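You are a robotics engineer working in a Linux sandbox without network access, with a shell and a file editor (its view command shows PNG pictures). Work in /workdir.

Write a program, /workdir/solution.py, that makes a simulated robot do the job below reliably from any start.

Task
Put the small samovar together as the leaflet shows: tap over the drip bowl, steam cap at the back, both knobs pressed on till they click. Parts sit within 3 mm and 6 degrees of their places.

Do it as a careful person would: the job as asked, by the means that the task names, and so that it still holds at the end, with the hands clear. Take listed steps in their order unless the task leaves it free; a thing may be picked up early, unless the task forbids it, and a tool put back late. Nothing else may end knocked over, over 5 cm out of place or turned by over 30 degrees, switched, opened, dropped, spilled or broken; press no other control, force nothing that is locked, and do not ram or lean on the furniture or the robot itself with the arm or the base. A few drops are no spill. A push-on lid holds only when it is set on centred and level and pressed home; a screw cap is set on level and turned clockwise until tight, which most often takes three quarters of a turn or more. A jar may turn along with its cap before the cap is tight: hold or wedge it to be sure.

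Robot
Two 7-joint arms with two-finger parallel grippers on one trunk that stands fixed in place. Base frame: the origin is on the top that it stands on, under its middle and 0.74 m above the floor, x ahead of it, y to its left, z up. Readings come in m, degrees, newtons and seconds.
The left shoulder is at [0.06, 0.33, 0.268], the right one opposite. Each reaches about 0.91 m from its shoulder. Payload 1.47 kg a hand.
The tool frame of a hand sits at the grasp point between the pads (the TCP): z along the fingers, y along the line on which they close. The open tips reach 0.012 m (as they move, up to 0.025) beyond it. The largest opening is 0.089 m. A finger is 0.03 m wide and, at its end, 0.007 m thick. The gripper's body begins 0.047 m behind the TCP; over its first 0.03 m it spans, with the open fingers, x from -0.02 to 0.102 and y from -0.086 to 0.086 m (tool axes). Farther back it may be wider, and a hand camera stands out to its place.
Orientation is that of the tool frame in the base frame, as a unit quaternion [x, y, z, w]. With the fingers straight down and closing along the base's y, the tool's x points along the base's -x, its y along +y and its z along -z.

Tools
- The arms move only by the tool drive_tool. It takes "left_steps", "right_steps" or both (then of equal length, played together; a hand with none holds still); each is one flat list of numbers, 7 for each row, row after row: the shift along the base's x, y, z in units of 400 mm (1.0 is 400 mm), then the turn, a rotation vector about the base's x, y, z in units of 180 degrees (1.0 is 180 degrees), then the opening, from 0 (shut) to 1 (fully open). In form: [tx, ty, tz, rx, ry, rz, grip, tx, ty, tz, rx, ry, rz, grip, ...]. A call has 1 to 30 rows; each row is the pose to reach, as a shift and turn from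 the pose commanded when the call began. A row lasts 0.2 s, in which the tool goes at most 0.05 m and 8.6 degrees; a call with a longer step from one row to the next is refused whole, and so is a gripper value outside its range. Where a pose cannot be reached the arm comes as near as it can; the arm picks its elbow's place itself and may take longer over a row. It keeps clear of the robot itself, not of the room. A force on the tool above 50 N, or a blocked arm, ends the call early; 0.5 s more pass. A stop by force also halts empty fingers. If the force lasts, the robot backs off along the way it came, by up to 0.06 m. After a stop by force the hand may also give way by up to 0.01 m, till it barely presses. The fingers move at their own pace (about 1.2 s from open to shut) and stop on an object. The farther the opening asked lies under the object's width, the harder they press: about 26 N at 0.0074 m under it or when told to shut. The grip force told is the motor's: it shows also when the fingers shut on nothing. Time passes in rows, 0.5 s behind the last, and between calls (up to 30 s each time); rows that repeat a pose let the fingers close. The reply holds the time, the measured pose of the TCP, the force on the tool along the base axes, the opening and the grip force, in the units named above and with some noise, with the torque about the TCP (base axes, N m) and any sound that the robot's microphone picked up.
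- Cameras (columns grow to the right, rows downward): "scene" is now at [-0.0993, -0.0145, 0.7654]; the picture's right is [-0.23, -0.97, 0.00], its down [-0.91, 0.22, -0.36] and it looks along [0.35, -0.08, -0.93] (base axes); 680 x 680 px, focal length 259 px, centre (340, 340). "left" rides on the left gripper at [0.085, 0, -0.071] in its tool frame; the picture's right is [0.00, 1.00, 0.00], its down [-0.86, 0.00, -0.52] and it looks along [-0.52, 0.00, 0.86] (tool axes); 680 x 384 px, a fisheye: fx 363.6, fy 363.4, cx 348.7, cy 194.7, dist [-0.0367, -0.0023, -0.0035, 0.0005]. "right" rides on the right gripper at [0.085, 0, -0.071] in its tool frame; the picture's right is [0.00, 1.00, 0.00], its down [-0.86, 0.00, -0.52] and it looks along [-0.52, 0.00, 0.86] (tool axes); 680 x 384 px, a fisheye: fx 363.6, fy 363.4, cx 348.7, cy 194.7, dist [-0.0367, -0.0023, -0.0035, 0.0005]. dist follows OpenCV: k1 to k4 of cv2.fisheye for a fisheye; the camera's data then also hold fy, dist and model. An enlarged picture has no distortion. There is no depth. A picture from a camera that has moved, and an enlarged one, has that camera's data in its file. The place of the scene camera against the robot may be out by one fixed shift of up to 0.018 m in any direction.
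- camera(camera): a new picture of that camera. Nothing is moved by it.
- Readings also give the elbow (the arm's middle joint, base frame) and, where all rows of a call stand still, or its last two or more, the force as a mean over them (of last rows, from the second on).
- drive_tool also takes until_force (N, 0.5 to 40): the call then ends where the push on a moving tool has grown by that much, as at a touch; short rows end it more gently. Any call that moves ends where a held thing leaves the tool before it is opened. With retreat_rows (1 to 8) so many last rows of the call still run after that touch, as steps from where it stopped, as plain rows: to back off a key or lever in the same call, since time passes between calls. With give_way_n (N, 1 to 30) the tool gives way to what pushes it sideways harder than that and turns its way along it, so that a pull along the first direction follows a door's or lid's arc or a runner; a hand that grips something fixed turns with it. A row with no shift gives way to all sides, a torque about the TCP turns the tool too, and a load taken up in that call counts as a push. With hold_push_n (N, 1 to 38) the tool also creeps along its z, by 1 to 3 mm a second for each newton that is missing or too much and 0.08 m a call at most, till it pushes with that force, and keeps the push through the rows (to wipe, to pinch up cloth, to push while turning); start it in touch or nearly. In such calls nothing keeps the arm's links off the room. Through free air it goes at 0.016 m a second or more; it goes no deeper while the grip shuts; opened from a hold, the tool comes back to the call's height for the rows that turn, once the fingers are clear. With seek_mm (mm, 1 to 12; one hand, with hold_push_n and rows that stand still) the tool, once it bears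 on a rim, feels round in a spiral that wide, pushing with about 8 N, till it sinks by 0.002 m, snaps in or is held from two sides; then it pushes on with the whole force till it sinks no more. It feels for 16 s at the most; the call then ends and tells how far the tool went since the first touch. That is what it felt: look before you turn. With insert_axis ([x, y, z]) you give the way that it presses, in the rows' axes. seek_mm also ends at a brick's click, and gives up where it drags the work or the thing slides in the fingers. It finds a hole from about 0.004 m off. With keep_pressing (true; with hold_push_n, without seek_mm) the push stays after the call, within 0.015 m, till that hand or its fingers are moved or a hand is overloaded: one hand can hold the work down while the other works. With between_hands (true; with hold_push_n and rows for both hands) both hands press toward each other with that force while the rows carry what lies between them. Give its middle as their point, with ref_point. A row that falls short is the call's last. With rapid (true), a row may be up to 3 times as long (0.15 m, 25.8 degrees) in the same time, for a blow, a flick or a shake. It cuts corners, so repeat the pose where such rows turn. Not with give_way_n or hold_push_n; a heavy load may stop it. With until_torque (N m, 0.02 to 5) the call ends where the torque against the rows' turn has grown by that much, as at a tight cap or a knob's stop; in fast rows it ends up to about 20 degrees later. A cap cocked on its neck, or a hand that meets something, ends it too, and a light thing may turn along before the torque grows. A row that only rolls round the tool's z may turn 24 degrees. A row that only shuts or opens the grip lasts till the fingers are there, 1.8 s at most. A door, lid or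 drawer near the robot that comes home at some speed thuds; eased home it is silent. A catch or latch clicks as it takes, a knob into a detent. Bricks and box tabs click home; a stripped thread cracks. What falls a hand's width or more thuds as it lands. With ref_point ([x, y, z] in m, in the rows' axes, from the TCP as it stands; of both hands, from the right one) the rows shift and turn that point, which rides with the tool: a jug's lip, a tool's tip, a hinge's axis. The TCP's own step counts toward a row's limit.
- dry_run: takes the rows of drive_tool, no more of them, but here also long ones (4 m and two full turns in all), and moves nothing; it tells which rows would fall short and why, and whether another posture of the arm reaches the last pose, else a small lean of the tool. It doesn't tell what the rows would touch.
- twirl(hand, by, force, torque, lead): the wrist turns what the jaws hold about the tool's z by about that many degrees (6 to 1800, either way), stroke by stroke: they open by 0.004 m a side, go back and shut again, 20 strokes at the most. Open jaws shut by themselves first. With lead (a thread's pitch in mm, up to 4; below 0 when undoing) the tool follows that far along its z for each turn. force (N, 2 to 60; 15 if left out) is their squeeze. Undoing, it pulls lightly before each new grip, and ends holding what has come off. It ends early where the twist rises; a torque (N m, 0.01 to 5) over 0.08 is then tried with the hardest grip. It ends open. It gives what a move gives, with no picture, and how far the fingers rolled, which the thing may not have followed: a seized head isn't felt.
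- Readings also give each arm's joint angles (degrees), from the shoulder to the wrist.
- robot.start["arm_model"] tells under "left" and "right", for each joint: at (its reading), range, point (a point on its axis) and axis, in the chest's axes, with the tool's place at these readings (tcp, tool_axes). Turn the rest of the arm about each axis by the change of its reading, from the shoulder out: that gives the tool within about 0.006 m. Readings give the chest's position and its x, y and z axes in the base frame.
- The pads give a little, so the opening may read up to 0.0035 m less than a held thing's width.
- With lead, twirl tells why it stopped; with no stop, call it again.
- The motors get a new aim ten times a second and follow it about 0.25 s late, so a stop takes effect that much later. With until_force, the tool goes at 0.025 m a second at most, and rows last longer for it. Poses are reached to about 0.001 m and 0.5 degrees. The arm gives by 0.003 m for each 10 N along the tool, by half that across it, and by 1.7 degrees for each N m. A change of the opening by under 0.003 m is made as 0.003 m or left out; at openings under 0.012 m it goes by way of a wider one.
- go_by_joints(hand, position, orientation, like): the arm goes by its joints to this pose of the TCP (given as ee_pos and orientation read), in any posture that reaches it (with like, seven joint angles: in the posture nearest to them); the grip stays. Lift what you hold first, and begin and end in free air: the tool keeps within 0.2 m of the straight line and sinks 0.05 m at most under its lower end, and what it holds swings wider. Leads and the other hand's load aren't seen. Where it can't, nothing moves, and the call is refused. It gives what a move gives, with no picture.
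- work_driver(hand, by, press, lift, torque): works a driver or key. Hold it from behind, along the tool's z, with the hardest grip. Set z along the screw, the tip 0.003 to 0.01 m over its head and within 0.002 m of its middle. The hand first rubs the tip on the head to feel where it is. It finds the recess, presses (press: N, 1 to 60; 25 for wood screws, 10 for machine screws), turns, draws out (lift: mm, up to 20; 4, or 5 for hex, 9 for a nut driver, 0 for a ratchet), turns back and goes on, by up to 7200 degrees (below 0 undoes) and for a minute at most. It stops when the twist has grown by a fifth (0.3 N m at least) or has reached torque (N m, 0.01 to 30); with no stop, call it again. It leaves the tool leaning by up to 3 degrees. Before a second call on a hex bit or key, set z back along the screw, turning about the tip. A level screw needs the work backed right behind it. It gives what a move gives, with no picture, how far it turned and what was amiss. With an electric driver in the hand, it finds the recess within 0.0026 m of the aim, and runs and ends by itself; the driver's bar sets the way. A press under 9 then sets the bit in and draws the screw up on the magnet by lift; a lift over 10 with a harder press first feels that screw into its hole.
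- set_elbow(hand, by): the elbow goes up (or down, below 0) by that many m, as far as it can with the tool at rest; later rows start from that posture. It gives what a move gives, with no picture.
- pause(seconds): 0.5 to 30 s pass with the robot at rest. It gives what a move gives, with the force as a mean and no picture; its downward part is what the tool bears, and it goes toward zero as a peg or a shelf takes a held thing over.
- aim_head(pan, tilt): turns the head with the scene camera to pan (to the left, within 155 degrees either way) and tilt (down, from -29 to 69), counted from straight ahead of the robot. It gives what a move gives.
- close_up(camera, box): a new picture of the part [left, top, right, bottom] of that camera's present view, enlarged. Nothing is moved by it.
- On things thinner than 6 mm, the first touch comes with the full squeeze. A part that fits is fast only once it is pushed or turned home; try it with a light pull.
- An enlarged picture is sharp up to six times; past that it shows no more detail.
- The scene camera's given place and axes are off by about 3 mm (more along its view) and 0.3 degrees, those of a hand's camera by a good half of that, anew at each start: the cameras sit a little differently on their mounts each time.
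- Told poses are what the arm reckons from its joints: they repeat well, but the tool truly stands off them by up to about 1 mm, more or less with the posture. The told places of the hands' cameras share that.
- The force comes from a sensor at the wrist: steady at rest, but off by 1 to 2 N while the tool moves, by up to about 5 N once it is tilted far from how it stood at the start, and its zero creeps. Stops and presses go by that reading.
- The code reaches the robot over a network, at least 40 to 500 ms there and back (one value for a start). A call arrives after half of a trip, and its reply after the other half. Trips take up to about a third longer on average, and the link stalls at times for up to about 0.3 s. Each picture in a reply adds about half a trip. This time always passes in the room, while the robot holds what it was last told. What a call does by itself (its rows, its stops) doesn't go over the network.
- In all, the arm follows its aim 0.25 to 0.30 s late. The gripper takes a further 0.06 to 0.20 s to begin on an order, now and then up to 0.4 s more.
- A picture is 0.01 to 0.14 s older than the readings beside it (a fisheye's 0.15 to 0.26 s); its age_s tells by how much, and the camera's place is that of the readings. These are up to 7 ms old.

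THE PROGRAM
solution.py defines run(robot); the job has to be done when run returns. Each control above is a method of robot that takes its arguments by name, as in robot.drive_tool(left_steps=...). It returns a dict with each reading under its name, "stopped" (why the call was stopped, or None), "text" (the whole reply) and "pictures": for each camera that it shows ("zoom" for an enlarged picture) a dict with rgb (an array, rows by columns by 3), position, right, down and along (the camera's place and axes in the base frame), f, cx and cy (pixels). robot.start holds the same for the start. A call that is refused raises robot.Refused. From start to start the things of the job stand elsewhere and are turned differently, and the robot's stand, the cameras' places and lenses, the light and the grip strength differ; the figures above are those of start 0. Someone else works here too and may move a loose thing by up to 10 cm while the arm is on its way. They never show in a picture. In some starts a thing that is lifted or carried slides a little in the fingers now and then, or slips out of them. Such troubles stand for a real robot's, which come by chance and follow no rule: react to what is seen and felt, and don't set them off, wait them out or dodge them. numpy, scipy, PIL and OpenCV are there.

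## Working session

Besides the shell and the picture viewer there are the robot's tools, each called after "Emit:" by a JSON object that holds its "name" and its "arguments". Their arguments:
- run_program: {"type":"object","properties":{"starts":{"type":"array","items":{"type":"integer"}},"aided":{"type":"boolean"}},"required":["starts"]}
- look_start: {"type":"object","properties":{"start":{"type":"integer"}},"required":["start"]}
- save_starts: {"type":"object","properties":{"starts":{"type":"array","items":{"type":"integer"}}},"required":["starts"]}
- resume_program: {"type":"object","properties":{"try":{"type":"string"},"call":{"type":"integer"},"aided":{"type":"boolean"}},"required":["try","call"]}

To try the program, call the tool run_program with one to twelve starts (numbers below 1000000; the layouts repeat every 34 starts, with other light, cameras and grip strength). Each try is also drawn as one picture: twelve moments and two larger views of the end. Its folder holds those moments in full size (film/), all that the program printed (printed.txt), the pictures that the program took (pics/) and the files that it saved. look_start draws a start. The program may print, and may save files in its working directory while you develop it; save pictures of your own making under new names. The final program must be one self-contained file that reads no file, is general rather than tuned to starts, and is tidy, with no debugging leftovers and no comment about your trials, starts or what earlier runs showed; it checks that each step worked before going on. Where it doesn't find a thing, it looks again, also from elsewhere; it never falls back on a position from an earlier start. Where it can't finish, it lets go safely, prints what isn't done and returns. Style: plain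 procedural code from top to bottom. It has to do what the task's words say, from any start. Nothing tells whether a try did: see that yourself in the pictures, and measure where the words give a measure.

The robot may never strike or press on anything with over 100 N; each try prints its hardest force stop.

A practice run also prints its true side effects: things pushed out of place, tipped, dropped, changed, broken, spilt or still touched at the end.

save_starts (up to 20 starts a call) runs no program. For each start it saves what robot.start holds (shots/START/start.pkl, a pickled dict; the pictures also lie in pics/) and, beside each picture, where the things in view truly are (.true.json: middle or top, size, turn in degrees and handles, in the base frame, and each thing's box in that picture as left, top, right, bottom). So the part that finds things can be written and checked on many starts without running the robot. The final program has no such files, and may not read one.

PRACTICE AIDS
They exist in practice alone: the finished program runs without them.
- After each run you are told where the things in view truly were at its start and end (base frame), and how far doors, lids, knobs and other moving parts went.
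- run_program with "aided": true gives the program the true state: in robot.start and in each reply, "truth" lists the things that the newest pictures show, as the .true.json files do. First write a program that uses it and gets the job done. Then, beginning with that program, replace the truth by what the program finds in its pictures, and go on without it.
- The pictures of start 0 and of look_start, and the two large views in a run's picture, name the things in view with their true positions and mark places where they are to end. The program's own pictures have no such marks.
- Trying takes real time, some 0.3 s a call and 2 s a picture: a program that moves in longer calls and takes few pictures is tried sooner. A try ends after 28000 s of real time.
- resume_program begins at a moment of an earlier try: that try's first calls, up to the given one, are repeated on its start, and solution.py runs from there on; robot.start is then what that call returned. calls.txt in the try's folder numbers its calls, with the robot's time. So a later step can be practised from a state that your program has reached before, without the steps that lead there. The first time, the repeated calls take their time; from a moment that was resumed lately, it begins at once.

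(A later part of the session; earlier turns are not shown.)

```bash
cd /workdir && cat src/g_move.py src/h_look.py
```

```text
# ---------------------------------------------------------------- moving the robot

STATE = {}


class Trouble(Exception):
    """A step went wrong in a way that calls for a fresh look and another go."""


def begin(robot):
    STATE.clear()
    STATE.update(robot=robot, reply=robot.start, things=[], active=None)
    for hand in HANDS:
        STATE[hand] = dict(arm=read_arm(robot.start, hand), aim=tool_now(hand), grip=1.0, held=None,
                           mount=np.eye(4), calibrated=False, wood=None, barred=[], failed=[])
        stand_by(hand)


def stand_by(hand):
    """Notes where an arm stands while the other one works."""
    STATE['active'] = None
    STATE[hand]['balls'] = robot_part(hand, joints_now(hand), reading(hand, 'width'))


def take_over(hand):
    """Makes an arm the working one; it will be parked before the other one moves."""
    STATE['active'] = hand
    STATE[hand]['balls'] = robot_part(hand, PARKED, OPEN)


def failure(hand, tool, words):
    """A Trouble at a tool pose, which later plans then shun."""
    STATE[hand]['failed'].append(tool)
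    return Trouble(words)


def others_than(*these):
    return [thing for thing in STATE['things'] if all(thing is not one for one in these)]


def room_of(things):
    points = np.vstack([carry(p, shape['skin']) for shape, p in solids(things)])
    return cKDTree(points, leafsize=32, balanced_tree=False, compact_nodes=False)


def reading(hand, name):
    return np.array(STATE['reply'][f'{hand}_{name}'])


def joints_now(hand):
    return reading(hand, 'joint angles')


def tool_now(hand):
    return pose(reading(hand, 'ee_pos'), Rotation.from_quat(reading(hand, 'orientation')).as_matrix())


def drive(hand, poses, **options):
    """Takes the tool through poses, one a row. Returns why it stopped early, if it did."""
    me = STATE[hand]
    for first in range(0, len(poses), 30):
        rows, aim = np.array(poses[first:first + 30]), me['aim']
        steps = np.c_[(rows[:, :3, 3] - aim[:3, 3]) / 0.4, rotvec(rows[:, :3, :3] @ aim[:3, :3].T) / np.pi,
                      np.full(len(rows), me['grip'])]
        reply = STATE['robot'].drive_tool(**{hand + '_steps': steps.ravel().tolist()}, **options)
        STATE['reply'], me['aim'] = reply, rows[-1]
        if reply.get('heard'): log('  SOUND', reply['heard'])  #dbg
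        if reply['stopped'] or 'out of reach' in reply['text']:
            if 'as much as was asked' not in str(reply['stopped']): log('  STOP', reply['stopped'] or reply['text'][-300:])  #dbg
            way = np.concatenate([between(a, b, 0.2 * MM, 0.5) for a, b in zip([aim, *rows], rows)])
            now = tool_now(hand)
            me['aim'] = way[np.argmin(norm(way[:, :3, 3] - now[:3, 3]) + turn_between(way, now) * MM / 5)]
            return reply['stopped'] or 'out of reach'
    return None


def line(hand, goal, length=0.02, rest=0, **options):
    return drive(hand, list(between(STATE[hand]['aim'], goal, length, 6)) + [goal] * rest, **options)


def settle(hand, goal):
    """Takes the tool to goal through free air, and trims it if it then reads clearly off."""
    for _ in range(3):
        why = line(hand, goal, rest=1)
        if why:
            raise failure(hand, goal, f'the {hand} arm was stopped: {why}')
        now = tool_now(hand)
        if norm(now[:3, 3] - goal[:3, 3]) < 1.1 * MM and turn_between(now, goal) < 0.8:
            break
        log('  settle', (now - goal)[:3, 3] * 1000, np.degrees(rotvec(now[:3, :3] @ goal[:3, :3].T)))  #dbg
        STATE[hand]['aim'] = now
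    if norm(now[:3, 3] - goal[:3, 3]) > 4 * MM or turn_between(now, goal) > 3:
        raise failure(hand, goal, f'the {hand} arm falls short')


def set_gap(hand, gap):
    STATE[hand]['grip'] = float(np.clip(gap / OPEN, 0, 1))
    drive(hand, [STATE[hand]['aim']] * 2)


def go_joints(hand, joints):
    """One short move by the joints, or by rows where the robot refuses that. Tells if it got there."""
    me = STATE[hand]
    way = forward(hand, np.linspace(joints_now(hand), joints, 7)[1:])[2]
    try:
        STATE['reply'] = STATE['robot'].go_by_joints(
            hand=hand, position=way[-1, :3, 3].tolist(), like=joints.tolist(),
            orientation=Rotation.from_matrix(way[-1, :3, :3]).as_quat().tolist())
        if STATE['reply'].get('heard'): log('  SOUND', STATE['reply']['heard'])  #dbg
        me['aim'] = tool_now(hand) if STATE['reply']['stopped'] else way[-1]
    except STATE['robot'].Refused:
        log('  REFUSED', hand, joints_now(hand).round(), joints.round(), joints_now(other_hand(hand)).round())  #dbg
        drive(hand, [p for a, b in zip([me['aim'], *way], way) for p in between(a, b, 0.02, 6)])
        log('  driven', joints_now(hand) - joints)  #dbg
    why, held = STATE['reply']['stopped'], me['held']
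    if held and not holding(hand):
        raise Trouble(f"the {held['kind']} slipped out")
    there = np.allclose(me['aim'], way[-1]) and np.abs(joints_now(hand) - joints).max() < 40
    if not there:
        me['barred'].append(joints)
    if why:
        raise Trouble(f'the {hand} arm was stopped: {why}')
    return there


def travel(hand, path):
    """Follows a way through joint space in short stretches. Tells whether it came to the end."""
    for a, b in zip(path, path[1:]):
        for joints in np.linspace(a, b, int(np.abs(b - a).max() / 45) + 2)[1:]:
            if not go_joints(hand, joints):
                return False
    return True


def load_balls(hand):
    """Balls round the hand and what it holds, in the tool frame."""
    balls, held = hand_balls(reading(hand, 'width')), STATE[hand]['held']
    if held is None:
        return balls
    return np.vstack([balls, place_balls(held['in hand'], SHAPES[held['kind']]['balls'])])


def camera_pose(place, target, turn):
    """The tool pose that puts the hand's camera at place, facing target, its top toward turn."""
    along = unit(np.subtract(target, place))
    right = unit(np.cross(along, turn))
    return pose(place, np.stack([right, np.cross(along, right), along], 1)) @ inv(CAMERA)
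# ---------------------------------------------------------------- taking pictures

def fingers(tool, gap):
    return [(SHAPES['finger'], tool @ pose([0, s * gap / 2, tip_reach(gap)], about(UP, 90 - 90 * s)))
            for s in (1, -1)]


def robot_balls(hand):
    """Balls round all of the robot that can stand in the way of the hand's camera."""
    other = other_hand(hand)
    own = hand_balls(reading(hand, 'width'))
    own = own[(own[:, 3] > 0.008) & (own[:, 0] < 0.04)]
    return np.vstack([place_balls(tool_now(hand), own), place_balls(tool_now(other), hand_balls(OPEN)),
                      arm_balls(hand, joints_now(hand)[None])[0][0, :-2],
                      arm_balls(other, joints_now(other)[None])[0][0],
                      column_balls(hand, 0.052), column_balls(other, 0.052), POLE])


def snap(hand, points=None):
    """A view from the hand's camera, enlarged round the points if any are given."""
    me, tool = STATE[hand], tool_now(hand)
    mend = tool @ me['mount'] @ inv(tool)
    if points is None:
        picture = STATE['robot'].camera(camera=hand)['pictures'][hand]
    else:
        lens = dict(STATE['robot'].start['pictures'][hand], camera=mend @ tool @ CAMERA)
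        pixels, size = project(lens, points), np.array(lens['rgb'].shape[1::-1])
        low, high = np.clip(pixels.min(0) - 8, 0, size), np.clip(pixels.max(0) + 8, 0, size)
        half = np.clip((high - low) / 2, 50, size / 2)
        middle = np.clip((low + high) / 2, half, size - half)
        frame = [int(v) for v in (*(middle - half), *(middle + half))]
        picture = STATE['robot'].close_up(camera=hand, box=frame)['pictures']['zoom']
    if me['held']:
        me['held']['pose'] = tool @ me['held']['in hand']
    view = make_view(picture, mend, fingers(tool, reading(hand, 'width')), robot_balls(hand))
    return view if me['wood'] is None else paint(view, me['wood'])


def round_about(middle, radius):
    return middle + sphere_points(40) * radius


def middle_of(thing):
    return spot(thing['pose'], SHAPES[thing['kind']]['middle'])


def calibrate(hand):
    """Finds how the camera truly sits on the hand from where it sees the hand's own fingers."""
    set_gap(hand, 0.03)
    tool = tool_now(hand)
    pair = fingers(tool, reading(hand, 'width'))
    view = snap(hand, np.vstack([carry(p, shape['hull']) for shape, p in pair]))
    view.update(hides=[], balls=np.zeros((0, 4)))
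    eye, along = view['camera'][:3, 3], tool[:3, 2]
    tries = [pose(along * d) for d in np.arange(-12, 13, 4) * MM]
    fits = [fit([(shape, t @ p) for shape, p in pair], [view], 4 * MM, [3 * MM] * 3 + [0.15] * 3,
                pivot=eye, rounds=4) for t in tries]
    best = np.argmax([found for _, found in fits])
    if fits[best][1] > 0.66:
        STATE[hand]['mount'] = inv(tool) @ inv(fits[best][0] @ tries[best]) @ tool @ STATE[hand]['mount']
    set_gap(hand, OPEN)
    return fits[best][1] > 0.66


def room_for(hand):
    """What a hand has to keep clear of; before the survey, all that could stand on the table."""
    if STATE['things']:
        return room_of(others_than(STATE[hand]['held']))
    across = np.arange(-0.7, 0.7, 0.02)
    return cKDTree(np.vstack([grid(np.arange(0.1, 0.75, 0.02), across, [0.12, 0.19]),
                              grid(np.arange(0.46, 0.75, 0.02), across[10:-10], [0.27])]))


def go_by(hand, joints, room):
    """Takes an arm through free air to these joint angles, once the other is out of its way."""
    if STATE['active'] == other_hand(hand):
        park(other_hand(hand))
    take_over(hand)
    for _ in range(3):
        path = find_path(hand, joints, room, load_balls(hand))
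        if not path or len(path) > 2: log('path', hand, path and len(path), joints.round())  #dbg
        if not path:
            break
        if travel(hand, path):
            drive(hand, [STATE[hand]['aim']])
            return True
    return False


def go_to(hand, goals, most=1.6):
    """Takes the tool to the first of the goals that it reaches well."""
    room, load, failures = room_for(hand), load_balls(hand), 0
    for goal in goals:
        if room_gap(room, place_balls(goal, load)) > 0.015 and failures < 3:
            posture = find_posture(hand, [goal], room, load)
            if posture and posture[1] < most:
                if go_by(hand, posture[0], room):
                    return True
                failures += 1
    return False


def park(hand):
    """Takes a hand out to its side, high above everything."""
    take_over(hand)
    spare = shifted(forward(hand, PARKED[None])[2], np.outer((0.04, 0.08, 0.12), UP))
    done = go_by(hand, PARKED, room_for(hand)) or go_to(hand, spare)
    stand_by(hand)
    return done


def survey_views(hand, turn=0):
    """Wide views from above of the part of the table that a hand reaches."""
    me, side = STATE[hand], 1 if hand == 'left' else -1
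    column, views = me['arm']['points'][0] * [1, 1, 0], []
    for way, aim in ((-52, 0.3), (-35, 0.6), (0, 0.3), (42, 0.3)):
        out = about(UP, way * side + turn)[:, 0]
        if go_to(hand, [camera_pose(column + (0.36 + d) * out + [0, 0, 0.48 + d], column + aim * out, out)
                        for d in (0, 0.02, 0.04)]):
            me['calibrated'] = me['calibrated'] or calibrate(hand)
            views.append(snap(hand))
    if me['wood'] is None and views:
        me['wood'] = wood_tone(views)
        views = [paint(view, me['wood']) for view in views]
    return views


def watch_poses(hand, points, far, hides, others):
    """Tool poses that show points from above, and from another side than the other views do."""
    middle, held = points.mean(0), STATE[hand]['held']
    yaw, lean, way = grid(np.arange(0, 360, 30), (0, 20, 40), np.arange(0, 360, 45)).T
    yaw, lean, way = (v[(lean > 0) | (way == 0)] for v in (yaw, lean, way))
    turns = about(about(UP, way)[:, :, 0], lean) @ about(UP, yaw) @ DOWN
    tools = pose(middle - turns @ spot(CAMERA, [0, -far * (0.25 if held else 0.07), far]), turns)
    eyes, out = (tools @ CAMERA)[:, :3, 3], middle - STATE[hand]['arm']['points'][0]
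    cost = lean / (2 if held else 20) + angle(turns[:, :, 0], out * [1, 1, 0]) / 150 + reach_cost(hand, tools)
    cost[angle(eyes - middle, UP) > 55] = np.inf
    for view in others:
        cost += np.maximum(0, 40 - angle(middle - eyes, middle - view['camera'][:3, 3])) / 6
    for i in np.flatnonzero(np.isfinite(cost)):
        cost[i] += 6 * hidden(points, eyes[i], hides).mean()
    return tools[np.argsort(cost)[:min(60, np.isfinite(cost).sum())]]


def watch(points, far, hides, zoom=None, count=2):
    """Views of points from different sides, by the hand that is best placed for it."""
    hands = [hand for hand in HANDS if STATE[hand]['held']] or sorted(HANDS, key=lambda hand: abs(
        norm(points.mean(0) - STATE[hand]['arm']['points'][0]) - 0.4) - 0.15 * (hand == STATE['active']))
    views = []
    for hand in hands:
        while len(views) < count and go_to(hand, watch_poses(hand, points, far, hides, views), 2.5):
            views.append(snap(hand, zoom))
    return views
```

```bash
cd /workdir && cat src/i_plan.py
```

```text
# ---------------------------------------------------------------- planning a grasp and a move

# For each part: the height on its axis at which the pads take it, its width there (both in mm)
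# and the turns about its axis that the jaws may have.
ANY_TURN = range(0, 360, 15)
GRIPS = {
    'grate': [(27, 14.8, ANY_TURN)],
    'bowl': [(26, 55.6, ANY_TURN)],
    'tank': [(139, 39.5, ANY_TURN)],
    'plug': [(39, 4.6, (0, 180)), (37.6, 26.8, (84, 90, 96, 264, 270, 276))],
    'cover': [(20, 54, ANY_TURN)],
    'cap': [(9, 17.8, ANY_TURN), (13, 17.8, ANY_TURN)],
    'knob': [(16, 19, ANY_TURN), (19.5, 19, ANY_TURN)],
    'crown': [(35, 59, ANY_TURN)],
    'damper': [(32, 17.7, ANY_TURN)],
}
SLACK, HOVER, TIGHT = 8 * MM, 0.045, 0.7 * MM


def back_way(tools):
    """The way out from between the open fingers: up and back along them."""
    way, across = UP - tools[..., :3, 2], tools[..., :3, 1]
    return unit(way - across * np.sum(way * across, -1, keepdims=True))


def fallen_tank(thing):
    return thing['kind'] == 'tank' and angle(thing['pose'][:3, 2], UP) > 12


def lift_poses(thing, tool):
    """The tool's way up with a part. A fallen tank is raised about its base, as it hangs upright."""
    p = thing['pose']
    if fallen_tank(thing):
        share, shape = np.linspace(0, 1, 25)[1:, None], SHAPES['tank']
        poses = resting(shape, 0 * UP, rot(share * rotvec(swing(p[:3, 2], UP))) @ p[:3, :3])
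        poses[:, :2, 3] = p[:2, 3]
        return list(shifted(poses, (carry(p, shape['hull'])[:, 2].min() + 0.05 * share) * UP) @ inv(p) @ tool)
    up = shifted(tool, (0.012 + thing['at seat'] * thing['depth']) * UP)
    return [*between(tool, up, 4 * MM), *between(up, shifted(up, 0.03 * back_way(up)), 0.01)]


def hand_gaps(tools, gap, room, ways, steps):
    """The hand's least gap to the room as it moves from each tool pose along its way."""
    balls, least = hand_balls(gap), np.full(len(tools), 0.005)
    balls = balls + np.outer(np.clip(-balls[:, 2] / 15, 0, 0.004), [0, 0, 0, 1])
    for step in steps:
        some = least > 0
        moved = shifted(tools, step * ways)[some]
        least[some] = np.minimum(least[some], room_gap(room, place_balls(moved, balls), 0.005))
    return least


def tightness(gaps):
    return np.where(gaps > TIGHT, 3 * np.maximum(0, 1 - gaps / (3.5 * MM)) ** 2, np.inf)


def lean_cost(tools):
    """A cost for a leaning tool, more if its camera hangs under it."""
    lean = angle(tools[..., :3, 2], -UP)
    cost = (lean / 50) ** 2 + 2 * tools[..., 2, 1] ** 2 + 0.5 * np.maximum(0, -tools[..., 2, 0])
    return np.where((lean < 81) & (np.abs(tools[..., 2, 1]) < 0.8), cost, np.inf)


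def list_grasps(kind):
    """Ways to take a part: the tool's pose in its frame, the jaws' turn, the width and a cost."""
    rows = []
    for number, (height, width, turns) in enumerate(GRIPS[kind]):
        pitches = np.arange(-60, 61, 15) if kind == 'tank' else np.arange(-165, 166, 7.5 if width < 30 else 15)
        for pitch, aside, deep in grid(pitches, np.arange(-12, 13, 2), (3, 4.5, 6.5)):
            cost = 0.3 * number + abs(pitch) / 60 + (aside / 10) ** 2 * (0.5 + width / 20)
            cost += {3: 1.5, 4.5: 0.3, 6.5: 0}[deep] + (abs(aside) > 10)
            rows += [(height, width, turn, pitch, aside, deep, cost) for turn in turns]
    height, width, turn, pitch, aside, deep, cost = np.array(rows).T
    cost += {'tank': 2.5, 'plug': 3}.get(kind, 0) * np.abs(np.sin(np.radians(turn) * 360 / KEYED.get(kind, 360)))
    tools = pose(height[:, None] * MM * UP, about(UP, turn) @ about([0, 1, 0], pitch) @ DOWN)
    offset = np.c_[aside * MM, 0 * aside, deep * MM - tip_reach(width * MM)]
    return tools @ pose(offset), turn, width * MM, cost


def best_attitudes(holds, widths, aim):
    """For each hold, the one of an aim's attitudes that suits it best, and its cost."""
    tools = aim['attitudes'] @ holds[:, None]
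    tips = np.array([[x, y, 0, 1] for x in (-0.012, 0.012) for y in (-1, 1)]) * np.ones((len(holds), 1, 1))
    tips[..., 1] *= widths[:, None] / 2 + 3.5 * MM
    tips[..., 2] = tip_reach(widths)[:, None] - 3.6 * MM
    gaps = np.einsum('nak,ntk->nat', tools[:, :, 2], tips).min(2) - 3.7 * MM - aim['floor']
    costs = aim['attitude costs'] + lean_cost(tools) + tightness(gaps)
    return aim['attitudes'][costs.argmin(1)], costs.min(1)


def free_grasps(thing, aim, hands):
    """The grasps that are clear where a part lies and that suit the aim, the best first."""
    grasps, turns, widths, costs = list_grasps(thing['kind'])
    costs = costs + lean_cost(thing['pose'] @ grasps)
    if fallen_tank(thing):
        costs += 60 * (thing['pose'] @ grasps)[:, 2, 1] ** 2
    grasps, turns, widths, costs = (v[np.isfinite(costs)] for v in (grasps, turns, widths, costs))
    holds = grasps if aim['keyed'] else pose(turn=about(UP, -turns)) @ grasps
    attitudes, extra = best_attitudes(holds, widths, aim)
    costs, tools = costs + extra, thing['pose'] @ grasps
    room, rest, own = room_of(STATE['things']), room_of(others_than(thing)), room_of([thing])
    ranks = costs + np.min([reach_cost(hand, tools) for hand in hands], 0)
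    order, found = np.argsort(ranks)[:np.isfinite(ranks).sum()], []
    for chunk in np.array_split(order, len(order) // 500 + 1):
        for width in np.unique(widths[chunk]):
            some = chunk[widths[chunk] == width]
            gaps = hand_gaps(tools[some], width + SLACK, room, back_way(tools[some]),
                             (0, 0.008, 0.02, HOVER))
            some, gaps = some[gaps > TIGHT], gaps[gaps > TIGHT]
            gaps = np.minimum(gaps, hand_gaps(tools[some], width, rest, UP, (0, 0.012)))
            gaps[hand_gaps(tools[some], width + 3 * MM, own, UP, [0]) < 0.5 * MM] = 0
            found += [dict(grasp=grasps[i], width=width, stance=attitudes[i] @ holds[i], cost=costs[i] + c)
                      for i, c in zip(some, tightness(gaps)) if np.isfinite(c)]
        if len(found) > 900:
            break
    return sorted(found, key=lambda g: g['cost'])


def held_grasps(thing, aim):
    """The grasp that a hand already has, in the form that free_grasps gives."""
    grasp, width = inv(thing['in hand']), thing['width']
    hold = grasp if aim['keyed'] else pose(turn=about(UP, np.degrees(np.arctan2(*grasp[:2, 1])))) @ grasp
    attitudes, costs = best_attitudes(hold[None], np.array([width]), aim)
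    return [dict(grasp=grasp, width=width, stance=attitudes[0] @ hold, cost=costs[0])]


def free_ends(grasp, aim, room):
    """The tool poses at an aim's frames where the hand is clear, and their costs."""
    tools, width = aim['frames'] @ grasp['stance'], grasp['width']
    gaps = hand_gaps(tools, width + SLACK - 1.5 * MM, room, back_way(tools), (0, 0.012, HOVER))
    some = gaps > TIGHT
    gaps[some] = np.minimum(gaps[some], hand_gaps(tools[some], width, room, UP, (0, aim['depth'] + 0.012)))
    costs = aim['frame costs'] + tightness(gaps)
    sight = unit(((tools @ CAMERA)[:, :3, 3] - aim['frames'][:, :3, 3]) * [1, 1, 0])
    costs += 2 * np.maximum(0, 0.2 - sight @ aim['outward']) ** 2
    return tools[gaps > TIGHT], costs[gaps > TIGHT]


def plan_move(thing, aim, hands=HANDS):
    """The best hand, grasp, end pose and arm postures for taking a part to an aim, or None."""
    holder = [hand for hand in HANDS if STATE[hand]['held'] is thing]
    room, pairs, ends, counts = room_of(others_than(thing)), [], {}, {}
    for grasp in held_grasps(thing, aim) if holder else free_grasps(thing, aim, hands):
        tool = thing['pose'] @ grasp['grasp']
        way, style = (tuple(p[:3].round(3).ravel()) for p in (tool[:, :3], grasp['stance']))
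        if counts.get(way, 0) >= 2 or (style not in ends and len(ends) > 10000 / (len(aim['frames']) + 30)):
            continue
        if style not in ends:
            ends[style] = free_ends(grasp, aim, room)
        tools, costs = ends[style]
        counts[way] = counts.get(way, 0) + (len(tools) > 0)
        for hand in holder or hands:
            total = grasp['cost'] + costs + reach_cost(hand, tools) + 0.15 * (hand != STATE['active'])
            total += 0 if holder else reach_cost(hand, tool[None])
            pairs += [(total[i], hand, grasp, tool, tools[i]) for i in np.argsort(total)[:30] if total[i] < 99]
    best, postures = None, {}
    for total, hand, grasp, tool, end in sorted(pairs, key=lambda pair: pair[0]):
        if len(postures) > (50 if best else 250) or (best and total + 0.5 > best['cost']):
            break
        load, joints = hand_balls(grasp['width'] + SLACK), [joints_now(hand)] if holder else []
        raised = lift_poses(thing, tool)[11::12] if fallen_tank(thing) else []
        for stations in ([shifted(tool, HOVER * back_way(tool)), tool, *raised],
                         [shifted(end, (aim['depth'] + 0.025) * UP), end])[len(joints):]:
            at = stations[1]
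            key = (hand, len(joints), *at[:3, :3].round(1).ravel(), *np.round(at[:3, 3] / 0.025))
            if key not in postures:
                postures[key] = find_posture(hand, stations, room, load, joints[0] if joints else None)
            if postures[key] is None:
                break
            total, joints = total + postures[key][1], joints + [postures[key][0]]
        if len(joints) == 2:
            total += norm(joints[0] - joints[1]) / 500
            if best is None or total < best['cost']:
                best = dict(grasp, hand=hand, cost=total, end=end, joints=joints, aim=aim)
    return best


def plan_steady(tank, plan):
    """A grasp on the tank's flue for the free hand, clear of the arm that carries out the plan."""
    busy, hand, width = plan['hand'], other_hand(plan['hand']), GRIPS['tank'][0][1] * MM
    height, turn, pitch = grid((150, 140), range(0, 360, 15), range(-75, 76, 15)).T
    tools = pose(height[:, None] * MM * UP, about(UP, turn) @ about([0, 1, 0], pitch) @ DOWN)
    tools = tank['pose'] @ tools @ pose((6.5 * MM - tip_reach(width)) * UP)
    room, load = room_of(STATE['things']), hand_balls(width + SLACK)
    joints = np.vstack([plan['joints'][1], solve_joints(busy, plan['joints'][1][None], plan['end'])[0]])
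    beside = np.vstack([robot_part(busy, q, plan['width'] + SLACK) for q in joints])
    apart = ball_gap(place_balls(tools, np.vstack([load[::3], [0, 0, -0.27, 0.055]])), beside)
    costs = tightness(hand_gaps(tools, width + SLACK, room, back_way(tools), (0, 0.008, 0.02, HOVER)))
    costs += reach_cost(hand, tools) + 0.5 * lean_cost(tools) + 40 * np.maximum(0, 0.06 - apart)
    costs[apart < 0.02] = np.inf
    found, parked, STATE[busy]['balls'] = [], STATE[busy]['balls'], beside
    for i in np.argsort(costs)[:min(60, np.isfinite(costs).sum())]:
        posture = find_posture(hand, [shifted(tools[i], HOVER * back_way(tools[i])), tools[i]], room, load)
        if posture:
            found.append(dict(hand=hand, tool=tools[i], joints=posture[0], width=width,
                              cost=costs[i] + posture[1]))
        if len(found) > 4:
            break
    STATE[busy]['balls'] = parked
    return min(found, key=lambda f: f['cost']) if found else None


def seat_pose(thing):
    return thing['parent']['pose'] @ pose(thing['seat'])


def outward(thing):
    """The way from the samovar's axis to a part's seat; zero for a seat on the axis."""
    return thing['parent']['pose'][:3, :3] @ unit(thing['seat'] * [1, 1, 0])


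def seat_aim(thing):
    """The aim that stands for a part's seat, at every turn that the part may have there."""
    period = KEYED.get(thing['kind'], 15)
    frames = seat_pose(thing) @ pose(turn=about(UP, np.arange(0, 360, period)))
    return {'frames': frames, 'frame costs': 0, 'attitudes': np.eye(4)[None], 'attitude costs': 0,
            'floor': -1, 'depth': thing['depth'], 'keyed': thing['kind'] in KEYED, 'seat': True,
            'outward': outward(thing)}


def floor_levels(points):
    """The height of the table or board under each point."""
    level = np.zeros(points.shape[:-1])
    for board in STATE['things']:
        if 'board' in board['kind']:
            local = (points - board['pose'][:3, 3]) @ board['pose'][:3, :3]
            level[np.all(np.abs(local[..., :2]) < [0.13, 0.15], -1)] = 9 * MM
    return level


def table_aim(thing, tilts, lying=False, hands=HANDS):
    """The aim that stands for free level spots, handy for the arm that best reaches the part's seat."""
    shape, seat = SHAPES[thing['kind']], seat_pose(thing)[:3, 3]
    column = min((STATE[hand]['arm']['points'][0] for hand in hands),
                 key=lambda p: abs(norm(seat[:2] - p[:2]) - 0.41)) * [1, 1, 0]
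    centre = np.mean([t['pose'][:3, 3] for t in STATE['things'] if 'board' in t['kind']], 0)
    spots = grid(np.arange(-0.14, 0.25, 0.02), np.arange(-0.46, 0.47, 0.02), [0]) + centre * [1, 1, 0]
    base, wide = (0.035, 0.09) if thing['kind'] == 'tank' else (shape['radius'],) * 2
    ring = about(UP, np.arange(0, 360, 30))[:, :, 0] * (base + 0.012)
    levels = floor_levels(spots[:, None] + ring)
    spots = (spots + levels[:, :1] * UP)[np.ptp(levels, axis=1) == 0]
    points = room_of(others_than(thing)).data
    space = cKDTree(points[points[:, 2] > 0.01][::3, :2]).query(spots[:, :2])[0] - wide
    costs = 8 * np.abs(norm(spots - column) - 0.38) + 12 * np.maximum(0, 0.09 - space)
    costs += np.where(space > 0.025, RNG.uniform(0, 0.2, len(spots)), np.inf)
    frames, frame_costs = [], []
    while len(frames) < 120 and np.isfinite(costs.min()):
        place, cost = spots[costs.argmin()], costs.min()
        costs[norm(spots - place) < 0.06] = np.inf
        for turn in about(UP, np.arange(0, 360, 30)):
            frames.append(pose(place, turn))
            frame_costs.append(cost)
    tilt, side, drop = grid(tilts, (1, -1), (0.5, 2.5, 4.5)).T
    attitudes = shifted(resting(shape, np.zeros(3), about([0, 1, 0], tilt * side)), drop[:, None] * MM * UP)
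    return {'frames': np.array(frames).reshape(-1, 4, 4), 'frame costs': np.array(frame_costs),
            'attitudes': attitudes, 'attitude costs': (tilt - tilts[0]) / (40 if lying else 12) + (drop / 3) ** 2,
            'floor': 0, 'depth': 0.01, 'keyed': False, 'seat': False, 'outward': np.zeros(3)}


def table_plan(thing, hands=HANDS):
    """A plan that stands a part up on the table or, if that is awkward, lays it at a handier spot."""
    kind = thing['kind']
    tilts = {'knob': (0, 8), 'cap': (0, 10, 20), 'crown': (0, 20), 'damper': (0, 15), 'tank': (0,),
             'plug': (0,)}.get(kind, (0, 20, 40, 60))
    plan = plan_move(thing, table_aim(thing, tilts, hands=hands))
    cost = plan['cost'] if plan else np.inf
    if kind != 'tank' and angle(thing['pose'][:3, 2], UP) > 45 and cost > 12 + 3 * thing['set down']:
        flat = plan_move(thing, table_aim(thing, (95, 110, 125), True))
        if flat and flat['cost'] < cost - 4:
            return flat
    return plan


def plug_plan(plug):
    """The plug goes in while the other hand steadies the tank; else it is stood up for that hand."""
    tank = plug['parent']
    plans = [plan_move(plug, seat_aim(plug), [hand]) for hand in HANDS
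             if STATE[other_hand(hand)]['held'] is None]
    plans = [dict(plan, steady=plan_steady(tank, plan)) for plan in plans if plan]
    plans = [dict(plan, cost=plan['cost'] + plan['steady']['cost']) for plan in plans if plan['steady']]
    best = min(plans, key=lambda plan: plan['cost'], default=None)
    if best and best['cost'] < (4.5 if plug['set down'] == 0 else 7 if plug['set down'] < 3 else 99):
        return best
    columns = {hand: STATE[hand]['arm']['points'][0] - tank['pose'][:3, 3] for hand in HANDS}
    return table_plan(plug, [max(HANDS, key=lambda hand: unit(columns[hand]) @ outward(plug))]) or best


def choose_plan(thing):
    """Straight to its seat if the grasp is a good one; else first by way of the table."""
    if thing['kind'] == 'plug':
        return plug_plan(thing)
    direct, upright = plan_move(thing, seat_aim(thing)), angle(thing['pose'][:3, 2], UP) < 10
    if direct and not fallen_tank(thing) and (direct['cost'] < 3.5 or thing['set down'] > (0 if upright else 3)):
        return direct
    return table_plan(thing) or direct
```

```bash
cd /workdir && cat src/j_scene.py
```

```text
# ---------------------------------------------------------------- knowing where things are

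# The leaflet's order: each part, what it sits on, where (mm) and how deep it goes in (mm).
STEPS = [
    ('grate', 'foot', (0, 0, 36.5), 24),
    ('bowl', 'foot', (0, -BOWL_AT, 7.6), 4),
    ('tank', 'foot', (0, 0, 49), 19),
    ('plug', 'tank', (0, -TAP, 33.6), 21),
    ('cover', 'tank', (0, 0, 105.8), 55),
    ('cap', 'cover', (0, STUD, 10.7), 10.5),
    ('knob', 'cover', (STUD, 0, 10.5), 9.7),
    ('knob', 'cover', (-STUD, 0, 10.5), 9.7),
    ('crown', 'cover', (0, 0, 28.3), 26),
    ('damper', 'tank', (0, 0, 152), 8),
]
BY_SIZE = ('foot', 'tank', 'cover', 'crown', 'bowl', 'grate', 'damper', 'plug', 'cap', 'knob', 'knob')
TABLE, SURE = np.array([0.3, 0, 0]), 0.56
AWAY = pose([0, 0, -1])


def survey():
    """Looks the table over and lists what is on it. A part that isn't found is marked lost."""
    for hand in ('right', 'left', 'right'):
        if not STATE[hand].get('parked'):
            STATE[hand]['parked'] = park(hand)
    views = survey_views('right') + survey_views('left')
    things = [find_flat(['leaflet'], views, [])]
    for kind in BY_SIZE:
        p, sure = identify(kind, views, things, TABLE, 0.85)
        log('survey', kind, sure, p)  #dbg
        things.append({'kind': kind, 'pose': p if sure > SURE else AWAY, 'placed': False,
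                       'at seat': False, 'measured': False, 'set down': 0})
    for _ in range(2):
        things.append(find_flat(['tank board', 'parts board'], views, things))
    STATE['things'] = things


def lost(thing):
    return bool(thing['pose'][2, 3] < -0.5)


def move_with(thing, new):
    """Gives a thing a new pose; the parts that sit on it go along."""
    move, thing['pose'] = new @ inv(thing['pose']), new
    for part in STATE['things']:
        if part.get('placed') and part['parent'] is thing:
            move_with(part, move @ part['pose'])


def the(kind):
    return next(thing for thing in STATE['things'] if thing['kind'] == kind)


def joined(thing):
    """A thing and all that would move along with it."""
    built = [the('foot')] + [part for part in STATE['things'] if part.get('placed')]
    return built if any(part is thing for part in built) else [thing]


def found_at(thing, p):
    root = joined(thing)[0]
    move_with(root, p @ inv(thing['pose']) @ root['pose'])


def footing(thing):
    """The point under a thing's middle at the height where it is to be looked for."""
    return np.r_[middle_of(thing)[:2], thing['pose'][2, 3] if thing['placed'] else 0]


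def search(thing):
    """Finds a part that isn't where it was: round there first, then all over the table."""
    kind, others = thing['kind'], others_than(*joined(thing))
    for attempt in range(lost(thing), 3):
        if attempt == 0:
            middle, reach = footing(thing), 0.2
            views = watch(round_about(middle + 0.09 * UP, 0.08), 0.33, solids(tall(others)), count=3)
        else:
            middle, reach = TABLE + footing(thing) * UP, 0.85
            hands = [hand for hand in HANDS if STATE[hand]['held']] or HANDS
            views = sum((survey_views(hand, 30 * attempt - 45) for hand in hands), [])
        p, sure = identify(kind, views, others, middle, reach) if views else (AWAY, 0)
        log('search', kind, attempt, sure, p)  #dbg
        if sure > SURE:
            joined(thing)[0]['measured'] = False
            return found_at(thing, p)
    raise Trouble(f'the {kind} is nowhere to be seen')


def refine(thing, views, shift, tilt, spin):
    """Fits a thing that is near its pose to the views. Returns the pose and the edges' share."""
    shape, p = SHAPES[thing['kind']], thing['pose']
    move, found = fit([(shape, p)], views, 2.5 * shift, free_ways(thing['kind'], p, shift, tilt, spin),
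                      solids(tall(others_than(thing))), rounds=4)
    return move @ p, found


def close_views(thing):
    shape, middle = SHAPES[thing['kind']], middle_of(thing)
    points = carry(thing['pose'], shape['skin'][RNG.choice(len(shape['skin']), 60)])
    for far in max(0.18, 0.09 + 1.4 * shape['radius']) + np.array([0, 0.06, 0.12]):
        views = watch(points - points.mean(0) + middle, far, solids(tall(others_than(thing))),
                      round_about(middle, 0.9 * shape['radius'] + 0.018))
        if views:
            return views
    raise Trouble(f"neither camera gets near the {thing['kind']}")


def inspect(thing):
    """Measures a part from close by; looks for it if it isn't there."""
    kind, shape = thing['kind'], SHAPES[thing['kind']]
    tilt = 0.2 if kind == 'foot' or thing['placed'] else 2
    for _ in range(3):
        if not lost(thing):
            views = close_views(thing)
            p, sure = identify(kind, views, others_than(*joined(thing)), footing(thing),
                               0.02 + shape['radius'] / 3, True)
            if sure > SURE:
                found_at(thing, p)
                p, found = refine(thing, views, MM, tilt, 2)
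                log('inspect', kind, len(views), sure, found, p); show(views, [(shape, p)], 'inspect ' + kind)  #dbg
                if found > 0.5:
                    joined(thing)[0]['measured'] = True
                    return found_at(thing, p)
            log('inspect failed', kind, len(views), sure); show(views, [(shape, p)], 'miss ' + kind)  #dbg
        search(thing)
    raise Trouble(f"the {kind} can't be made out")


def gone(view):
    """The loose things that a wide view should show close by but doesn't, each once for a place."""
    missing = []
    for thing in STATE['things']:
        if thing['kind'] in BY_SIZE and not thing['placed'] and not lost(thing) and 'in hand' not in thing:
            shape, middle = SHAPES[thing['kind']], middle_of(thing)
            if (norm(middle - view['camera'][:3, 3]) < 0.25 + 4 * shape['radius']
                    and norm(middle - thing.get('sought at', -UP)) > 0.015):
                free = free_map(view, solids(tall(others_than(thing))))
                weight, own = look_up(view, free, carry(thing['pose'], shape['skin'][::7])[None], [OTHER])
                if weight.mean() > 0.4 and own.sum() < 0.35 * weight.sum():
                    missing.append(thing)
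    return missing


def seat_error(thing):
    """How far a part is from its seat: across, in height, in tilt and in turn."""
    off = inv(seat_pose(thing)) @ thing['pose']
    turn = wrap(heading(off), KEYED[thing['kind']]) if thing['kind'] in KEYED else 0
    return norm(off[:2, 3]), off[2, 3], angle(off[:3, 2], UP), abs(turn)


def check_seat(thing):
    """Measures a part that was set in, and what it sits on. Tells whether it is in its place."""
    parent, views = thing['parent'], close_views(thing)
    p, found = refine(parent, views, 0.5 * MM, 0.2, 0.7)
    log('parent', parent['kind'], found, (p - parent['pose'])[:3, 3] * 1000)  #dbg
    if found > 0.5:
        thing['pose'] = p @ inv(parent['pose']) @ thing['pose']
        move_with(parent, p)
    p, found = refine(thing, views, 1.2 * MM, 2, 2)
    if found < 0.62:
        seat = thing['pose']
        for _ in range(24):
            thing['pose'] = seat @ pose(RNG.uniform([-4, -4, 0], [4, 4, 14]) * MM, rot(RNG.normal(0, 0.15, 3)))
            other, better = refine(thing, views, 2 * MM, 6, 6)
            p, found = (other, better) if better > found + 0.05 else (p, found)
        thing['pose'] = seat
    show(views, [(SHAPES[thing['kind']], p)] + solids([parent]), 'seat ' + thing['kind'])  #dbg
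    if found < 0.45:
        thing['at seat'] = False
        raise Trouble(f"the {thing['kind']} isn't at its seat")
    thing['pose'] = p
    across, height, tilt, turn = seat_error(thing)
    log('seat', thing['kind'], found, across * 1000, height * 1000, tilt, turn)  #dbg
    return across < 2.8 * MM and height < 2.8 * MM and tilt < 5.5 and turn < (2 if thing['kind'] == 'tank' else 4.5)
```

```bash
cd /workdir && cat src/k_work.py
```

```text
# ---------------------------------------------------------------- handling the parts

def holding(hand):
    """Whether the hand still has its part; if not, the part is taken to lie under the hand."""
    me = STATE[hand]
    if me['held'] and reading(hand, 'width') < min(me['held']['width'] - 4.5 * MM, 2 * MM + me['held']['width'] / 2):
        thing = me['held']
        thing['pose'] = resting(SHAPES[thing['kind']], tool_now(hand)[:3, 3] * [1, 1, 0], np.eye(3)[None])[0]
        let_go(hand)
    return me['held'] is not None


def let_go(hand):
    thing, STATE[hand]['held'] = STATE[hand]['held'], None
    del thing['in hand']
    set_gap(hand, thing['width'] + SLACK)


def back_off(hand, far=HOVER):
    now = STATE[hand]['aim']
    line(hand, shifted(now, far * (UP if STATE[hand]['held'] else back_way(now))), 0.012)


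def hover(hand, joints, goal):
    """Takes the tool through free air to the posture planned for goal, and on to goal."""
    room = room_for(hand)
    moved, good = solve_joints(hand, joints[None], goal)
    if not good[0] or not go_by(hand, moved[0], room):
        raise failure(hand, goal, f'the {hand} arm finds no way')


def look_round(hand):
    """Makes sure that nothing near the hand has been moved while the arm was on its way."""
    missing = gone(snap(hand))
    if missing:
        back_off(hand, 0.1)
        for thing in missing:
            thing['sought at'] = middle_of(thing)
            search(thing)
        raise Trouble(f"the {missing[0]['kind']} may have been moved")


def pick(thing, plan):
    hand, shape, grasp = plan['hand'], SHAPES[thing['kind']], plan['grasp']
    tool = thing['pose'] @ grasp
    hover(hand, plan['joints'][0], shifted(tool, HOVER * back_way(tool)))
    set_gap(hand, plan['width'] + SLACK + 4 * MM)
    look_round(hand)
    view = snap(hand, round_about(middle_of(thing), shape['radius'] + 5 * MM))
    move, found = fit([(shape, thing['pose'])], [view], 3 * MM, [MM, MM, 0.2 * MM, 0.2, 0.2, 0.5],
                      solids(tall(others_than(thing))))
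    log('before grasp', found, (spot(move, middle_of(thing)) - middle_of(thing)) * 1000)  #dbg
    show([view], [(shape, move @ thing['pose'])], 'pick ' + thing['kind'])  #dbg
    if found < 0.45:
        raise Trouble(f"the {thing['kind']} isn't where it was")
    thing['pose'], tool = move @ thing['pose'], move @ tool
    STATE[hand]['grip'] = (plan['width'] + SLACK) / OPEN
    settle(hand, shifted(tool, 0.022 * back_way(tool)))
    if line(hand, tool, 3 * MM, 1, until_force=6):
        raise failure(hand, tool, f"the fingers met something beside the {thing['kind']}")
    log('at grasp', (inv(tool) @ tool_now(hand))[:3, 3] * 1000, turn_between(tool, tool_now(hand)))  #dbg
    set_gap(hand, 0)
    log('gripped', reading(hand, 'width') * 1000, plan['width'] * 1000, reading(hand, 'force'))  #dbg
    STATE[hand]['held'] = thing
    thing.update({'in hand': inv(grasp), 'as taken': inv(grasp), 'width': plan['width']})
    if not -4.5 * MM < reading(hand, 'width') - plan['width'] < 2.5 * MM:
        let_go(hand)
        raise failure(hand, tool, f"the {thing['kind']} wasn't gripped right")
    drive(hand, lift_poses(thing, tool))
    thing.update({'at seat': False, 'pose': tool_now(hand) @ thing['in hand']})
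    if not holding(hand):
        raise Trouble(f"the {thing['kind']} slipped out")


def look_at_held(hand, also=np.zeros((0, 3))):
    """Measures how the part sits in the fingers, from a view that also shows some other points."""
    thing, tool = STATE[hand]['held'], tool_now(hand)
    shape, p = SHAPES[thing['kind']], tool @ thing['as taken']
    view = snap(hand, np.vstack([round_about(spot(p, shape['middle']), shape['radius'] + 6 * MM), also]))
    ways = np.zeros((6, 6))
    ways[:3, :3] = tool[:3, :3].T * [[0.8 * MM], [0.3 * MM], [0.7 * MM]]
    ways[3:, 3:] = [0.7 * tool[:3, 0], 2.5 * tool[:3, 1], 1.5 * (thing['kind'] in KEYED) * p[:3, 2]]
    pads, hides = spot(tool, [0, 0, tip_reach(thing['width']) - 6 * MM]), solids(tall(others_than(thing)))
    move, found = fit([(shape, p)], [view], 3 * MM, ways, hides, pads, 4)
    if found < 0.75:
        for slide, turn in grid(np.arange(-4, 13, 4) * MM, np.arange(-36, 37, 12)):
            slip = pose(pads - slide * UP, about(tool[:3, 1], turn)) @ pose(-pads)
            more, better = fit([(shape, slip @ p)], [view], 4 * MM, 2 * ways, hides, pads, 4, 6)
            move, found = (more @ slip, better) if better > found + 0.04 else (move, found)
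    if norm(spot(move, pads) - pads) > 1.5 * MM or turn_between(move, np.eye(4)) > 3:
        thing['as taken'] = inv(tool) @ move @ p
        more, found = fit([(shape, move @ p)], [view], 2 * MM, ways, hides, pads, 3)
        move = more @ move
    log('held', found, (spot(move, pads) - pads) @ tool[:3, :3] * 1000, np.degrees(rotvec(move[:3, :3])) @ tool[:3, :3])  #dbg
    thing['pose'], thing['in hand'] = move @ p, inv(tool) @ move @ p
    if found < 0.4:
        show([view], [(shape, move @ p)], 'held ' + thing['kind'])  #dbg
        raise Trouble(f"the {thing['kind']} can't be made out in the fingers")
    return view


def set_down(thing, plan):
    hand, goal = plan['hand'], plan['end'] @ inv(plan['grasp'])
    hover(hand, plan['joints'][1], shifted(plan['end'], 0.03 * UP))
    look_round(hand)
    view = look_at_held(hand)
    show([view], solids([thing]), 'down ' + thing['kind'])  #dbg
    end = goal @ inv(thing['in hand'])
    settle(hand, shifted(end, 0.01 * UP))
    why = line(hand, end, 1.5 * MM, 1, until_force=4 + 5 * (thing['kind'] == 'tank'))
    log('set down', why and why[:18], (tool_now(hand) - end)[:3, 3] * 1000)  #dbg
    thing['pose'] = tool_now(hand) @ thing['in hand']
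    thing['set down'] += 1
    let_go(hand)
    back_off(hand)


def line_up(thing, plan):
    """Brings the held part over its seat by sight. Returns its pose at the seat as seen from here."""
    hand, parent = plan['hand'], thing['parent']
    planned = goal = plan['end'] @ inv(plan['grasp'])
    for attempt, gap in enumerate((0.014, 0.006, 0.006)):
        tool = goal @ pose((thing['depth'] + gap) * UP) @ inv(thing['in hand'])
        settle(hand, tool)
        view = look_at_held(hand, round_about(goal[:3, 3], SHAPES[thing['kind']]['radius'] + 0.015))
        seen = goal @ inv(planned) @ parent['pose']
        move, found = fit([(SHAPES[parent['kind']], seen)], [view], 2.5 * MM,
                          [0.7 * MM, 0.7 * MM, 0.2 * MM, 0.1, 0.1, 0.3],
                          solids(tall(others_than(parent))), goal[:3, 3])
        log('target', found, (spot(move, goal[:3, 3]) - goal[:3, 3]) * 1000)  #dbg
        show([view], solids([thing]) + [(SHAPES[parent['kind']], move @ seen)], 'over ' + thing['kind'])  #dbg
        if found < 0.4:
            the('foot')['measured'] = False
            raise Trouble(f"the {parent['kind']} isn't where it was")
        goal = move @ goal
        off = inv(goal) @ tool @ thing['in hand']
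        if attempt and norm(off[:2, 3]) < 1.5 * MM and angle(off[:3, 2], UP) < 2:
            break
    return goal


def steady(tank, plan):
    """Takes hold of the tank's flue, so that the tank can't rock."""
    hand, tool = plan['hand'], plan['tool']
    hover(hand, plan['joints'], shifted(tool, HOVER * back_way(tool)))
    set_gap(hand, plan['width'] + SLACK + 4 * MM)
    view = snap(hand, round_about(middle_of(tank), SHAPES['tank']['radius']))
    move, found = fit(solids([tank]), [view], 3 * MM, [MM, MM, 0.2 * MM, 0.1, 0.1, 0.5],
                      solids(tall(others_than(tank))))
    log('steady', found, (spot(move, middle_of(tank)) - middle_of(tank)) * 1000); show([view], [(SHAPES['tank'], move @ tank['pose'])], 'steady')  #dbg
    if found < 0.45:
        the('foot')['measured'] = False
        raise Trouble("the tank isn't where it was")
    tool = move @ tool
    settle(hand, shifted(tool, 0.022 * back_way(tool)))
    if line(hand, tool, 3 * MM, 1, until_force=5):
        raise failure(hand, tool, 'the fingers met something beside the flue')
    set_gap(hand, 0)
    log('flue', reading(hand, 'width') * 1000, reading(hand, 'force'))  #dbg
    STATE['steadying'] = hand
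    stand_by(hand)


def unsteady():
    """Lets go of the flue, once the other arm is out of the way."""
    hand = STATE.get('steadying')
    if hand:
        park(other_hand(hand))
        set_gap(hand, GRIPS['tank'][0][1] * MM + SLACK + 4 * MM)
        STATE['steadying'] = None
        take_over(hand)
        back_off(hand)


def push_home(hand, thing, zero, floor, most):
    """Pushes down in steps till a knob snaps on, or the tool stands fast at the floor height.

    zero is the force in free air. The side force is kept small and toward the samovar's axis,
    so that the part doesn't cock and the tank doesn't rock. Tells whether there was a snap.
    """
    me, snapped, lean = STATE[hand], False, outward(thing) * (0 if thing['kind'] == 'plug' else 0.15)
    for _ in range(40):
        force, before = reading(hand, 'force') - zero, tool_now(hand)[2, 3]
        side = np.clip(force * [1, 1, 0] - max(0, force[2] - 6) * lean, -4, 4)
        why = drive(hand, [shifted(me['aim'], (0.3 * side - 2 * UP) * MM)] * 3)
        force, now = reading(hand, 'force') - zero, tool_now(hand)[2, 3]
        snapped = 'snap' in str(STATE['reply'].get('heard'))
        fast = thing['kind'] != 'knob' and now < floor + 1.5 * MM and before - now < 0.4 * MM and force[2] > 9
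        log('  push', (now - floor) * 1000, force)  #dbg
        if why or snapped or fast or force[2] > most or now < floor - 4 * MM:
            break
    line(hand, tool_now(hand), 4 * MM, 1)
    return snapped


def insert(thing, plan):
    """Sets the held part in, with a firm push if it has entered its seat but sits tight."""
    hand, depth, kind = plan['hand'], thing['depth'], thing['kind']
    if plan.get('steady'):
        steady(thing['parent'], plan['steady'])
    hover(hand, plan['joints'][1], shifted(plan['end'], (depth + 0.025) * UP))
    look_round(hand)
    goal = line_up(thing, plan)

    def tool_at(height, aside=np.zeros(3)):
        return shifted(goal @ pose(height * UP) @ inv(thing['in hand']), aside)

    def height():
        return (inv(goal) @ tool_now(hand) @ thing['in hand'])[2, 3]

    across = unit(plan['end'][:3, 1] * [1, 1, 0]) * 1.6 * MM
    for a, b in ((0, 0), (0, 1), (0, -1), (1, 0), (-1, 0), (0, 2), (0, -2)):
        aside = a * across + b * np.cross(across, UP)
        settle(hand, tool_at(depth + 3 * MM, aside))
        zero = reading(hand, 'force')
        line(hand, tool_at(-5 * MM, aside), 1.5 * MM, until_force=5 + 2 * (kind == 'tank'))
        log('inserted', a, b, (inv(goal) @ tool_now(hand) @ thing['in hand'])[:3, 3] * 1000, reading(hand, 'force') - zero)  #dbg
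        if not holding(hand) or height() < depth - 1.2 * MM:
            break
        line(hand, tool_at(depth + 3 * MM, aside), 2 * MM)
        look_at_held(hand)
    for attempt in range(3):
        if not holding(hand) or height() > depth - 1.2 * MM:
            raise Trouble(f"the {kind} didn't go in")
        if height() > 1.5 * MM or (attempt == 0 and kind in ('plug', 'cap', 'knob')):
            thing['snapped'] = push_home(hand, thing, zero, tool_at(0)[2, 3], 24 if kind == 'knob' else 36)
        view = look_at_held(hand)
        show([view], solids([thing]), 'in ' + kind)  #dbg
        log('height', height() * 1000)  #dbg
        if height() < 2.2 * MM or kind == 'knob':
            break
    if height() > (0.6 * depth if kind == 'knob' else 3 * MM):
        raise Trouble(f"the {kind} doesn't go all the way in")
    thing['pose'], thing['at seat'] = plan['end'] @ inv(plan['grasp']) @ pose(max(0, height()) * UP), True
    let_go(hand)
    back_off(hand)


def press(knob):
    """Presses a knob that sits on its stud with the shut fingers. Tells whether it snapped on."""
    hand, room = STATE['active'], room_of(others_than(knob))
    top = spot(knob['pose'], [0, 0, 0.025])
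    tools = pose(top + tip_reach(0) * UP, about(UP, np.arange(0, 360, 15)) @ DOWN)
    costs = tightness(hand_gaps(tools, 0, room, UP, (-6 * MM, 0))) + reach_cost(hand, tools)
    costs += turn_between(tools, tool_now(hand)) / 200
    set_gap(hand, 0)
    if not go_to(hand, shifted(tools, 0.03 * UP)[np.argsort(costs)[:np.isfinite(costs).sum()]], 4):
        raise Trouble('the knob is out of reach for pressing')
    tool = tools[np.argmin(turn_between(tools, tool_now(hand)))]
    settle(hand, shifted(tool, 5 * MM * UP))
    snapped = push_home(hand, knob, reading(hand, 'force'), tool[2, 3] - 4 * MM, 38)
    back_off(hand)
    set_gap(hand, OPEN)
    return snapped


def recover(trouble):
    """Says what went wrong and takes the working hand a little way off."""
    print(trouble)
    log('TROUBLE', trouble)  #dbg
    if STATE['active']:
        holding(STATE['active'])
        back_off(STATE['active'])


def install(thing):
    """Takes one part to its seat, as often as it needs. Tells whether it sits there."""
    kind = thing['kind']
    for hand in HANDS:
        STATE[hand].update(barred=[], failed=[])
    for _ in range(12):
        try:
            unsteady()
            if not the('foot')['measured']:
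                inspect(the('tank') if the('tank')['placed'] else the('foot'))
            if thing['at seat']:
                for _ in range(2 * (kind == 'knob')):
                    thing['snapped'] = thing['snapped'] or press(thing)
                if check_seat(thing) and (kind != 'knob' or thing['snapped']):
                    thing['placed'] = True
                    return True
                log('TROUBLE not seated')  #dbg
            elif 'in hand' not in thing:
                inspect(thing)
            plan = choose_plan(thing)
            if not plan:
                raise Trouble(f"there is no way to take the {kind}")
            log('plan', thing['kind'], plan['hand'], plan['cost'], plan['aim']['seat'], angle((thing['pose'] @ plan['grasp'])[:3, 2], -UP), angle(plan['end'][:3, 2], -UP), plan['end'][:3, 3], plan.get('steady') and plan['steady']['cost'])  #dbg
            if 'in hand' not in thing:
                pick(thing, plan)
            if plan['aim']['seat']:
                insert(thing, plan)
            else:
                set_down(thing, plan)
        except (Trouble, STATE['robot'].Refused) as trouble:
            recover(trouble)
    return False


def clear_hands():
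    """Puts down whatever a hand still holds, and takes both hands away from the table."""
    for _ in range(4):
        try:
            for thing in [STATE[hand]['held'] for hand in HANDS if STATE[hand]['held']]:
                plan = plan_move(thing, table_aim(thing, (0, 20, 40, 60, 90)))
                if plan:
                    set_down(thing, plan)
            unsteady()
            if not STATE['active'] or (not STATE[STATE['active']]['held'] and park(STATE['active'])):
                return
        except (Trouble, STATE['robot'].Refused) as trouble:
            recover(trouble)


def run(robot):
    begin(robot)
    done = 0
    try:
        survey()
        for kind, base, seat, depth in STEPS:
            thing = next(t for t in STATE['things'] if t['kind'] == kind and not t['placed'])
            thing.update(parent=the(base), seat=np.array(seat) * MM, depth=depth * MM)
            if not install(thing):
                break
            done += 1
    except (Trouble, robot.Refused) as trouble:
        print(trouble)
    clear_hands()
    if done < len(STEPS):
        print('not done:', ', '.join(step[0] for step in STEPS[done:]))
```

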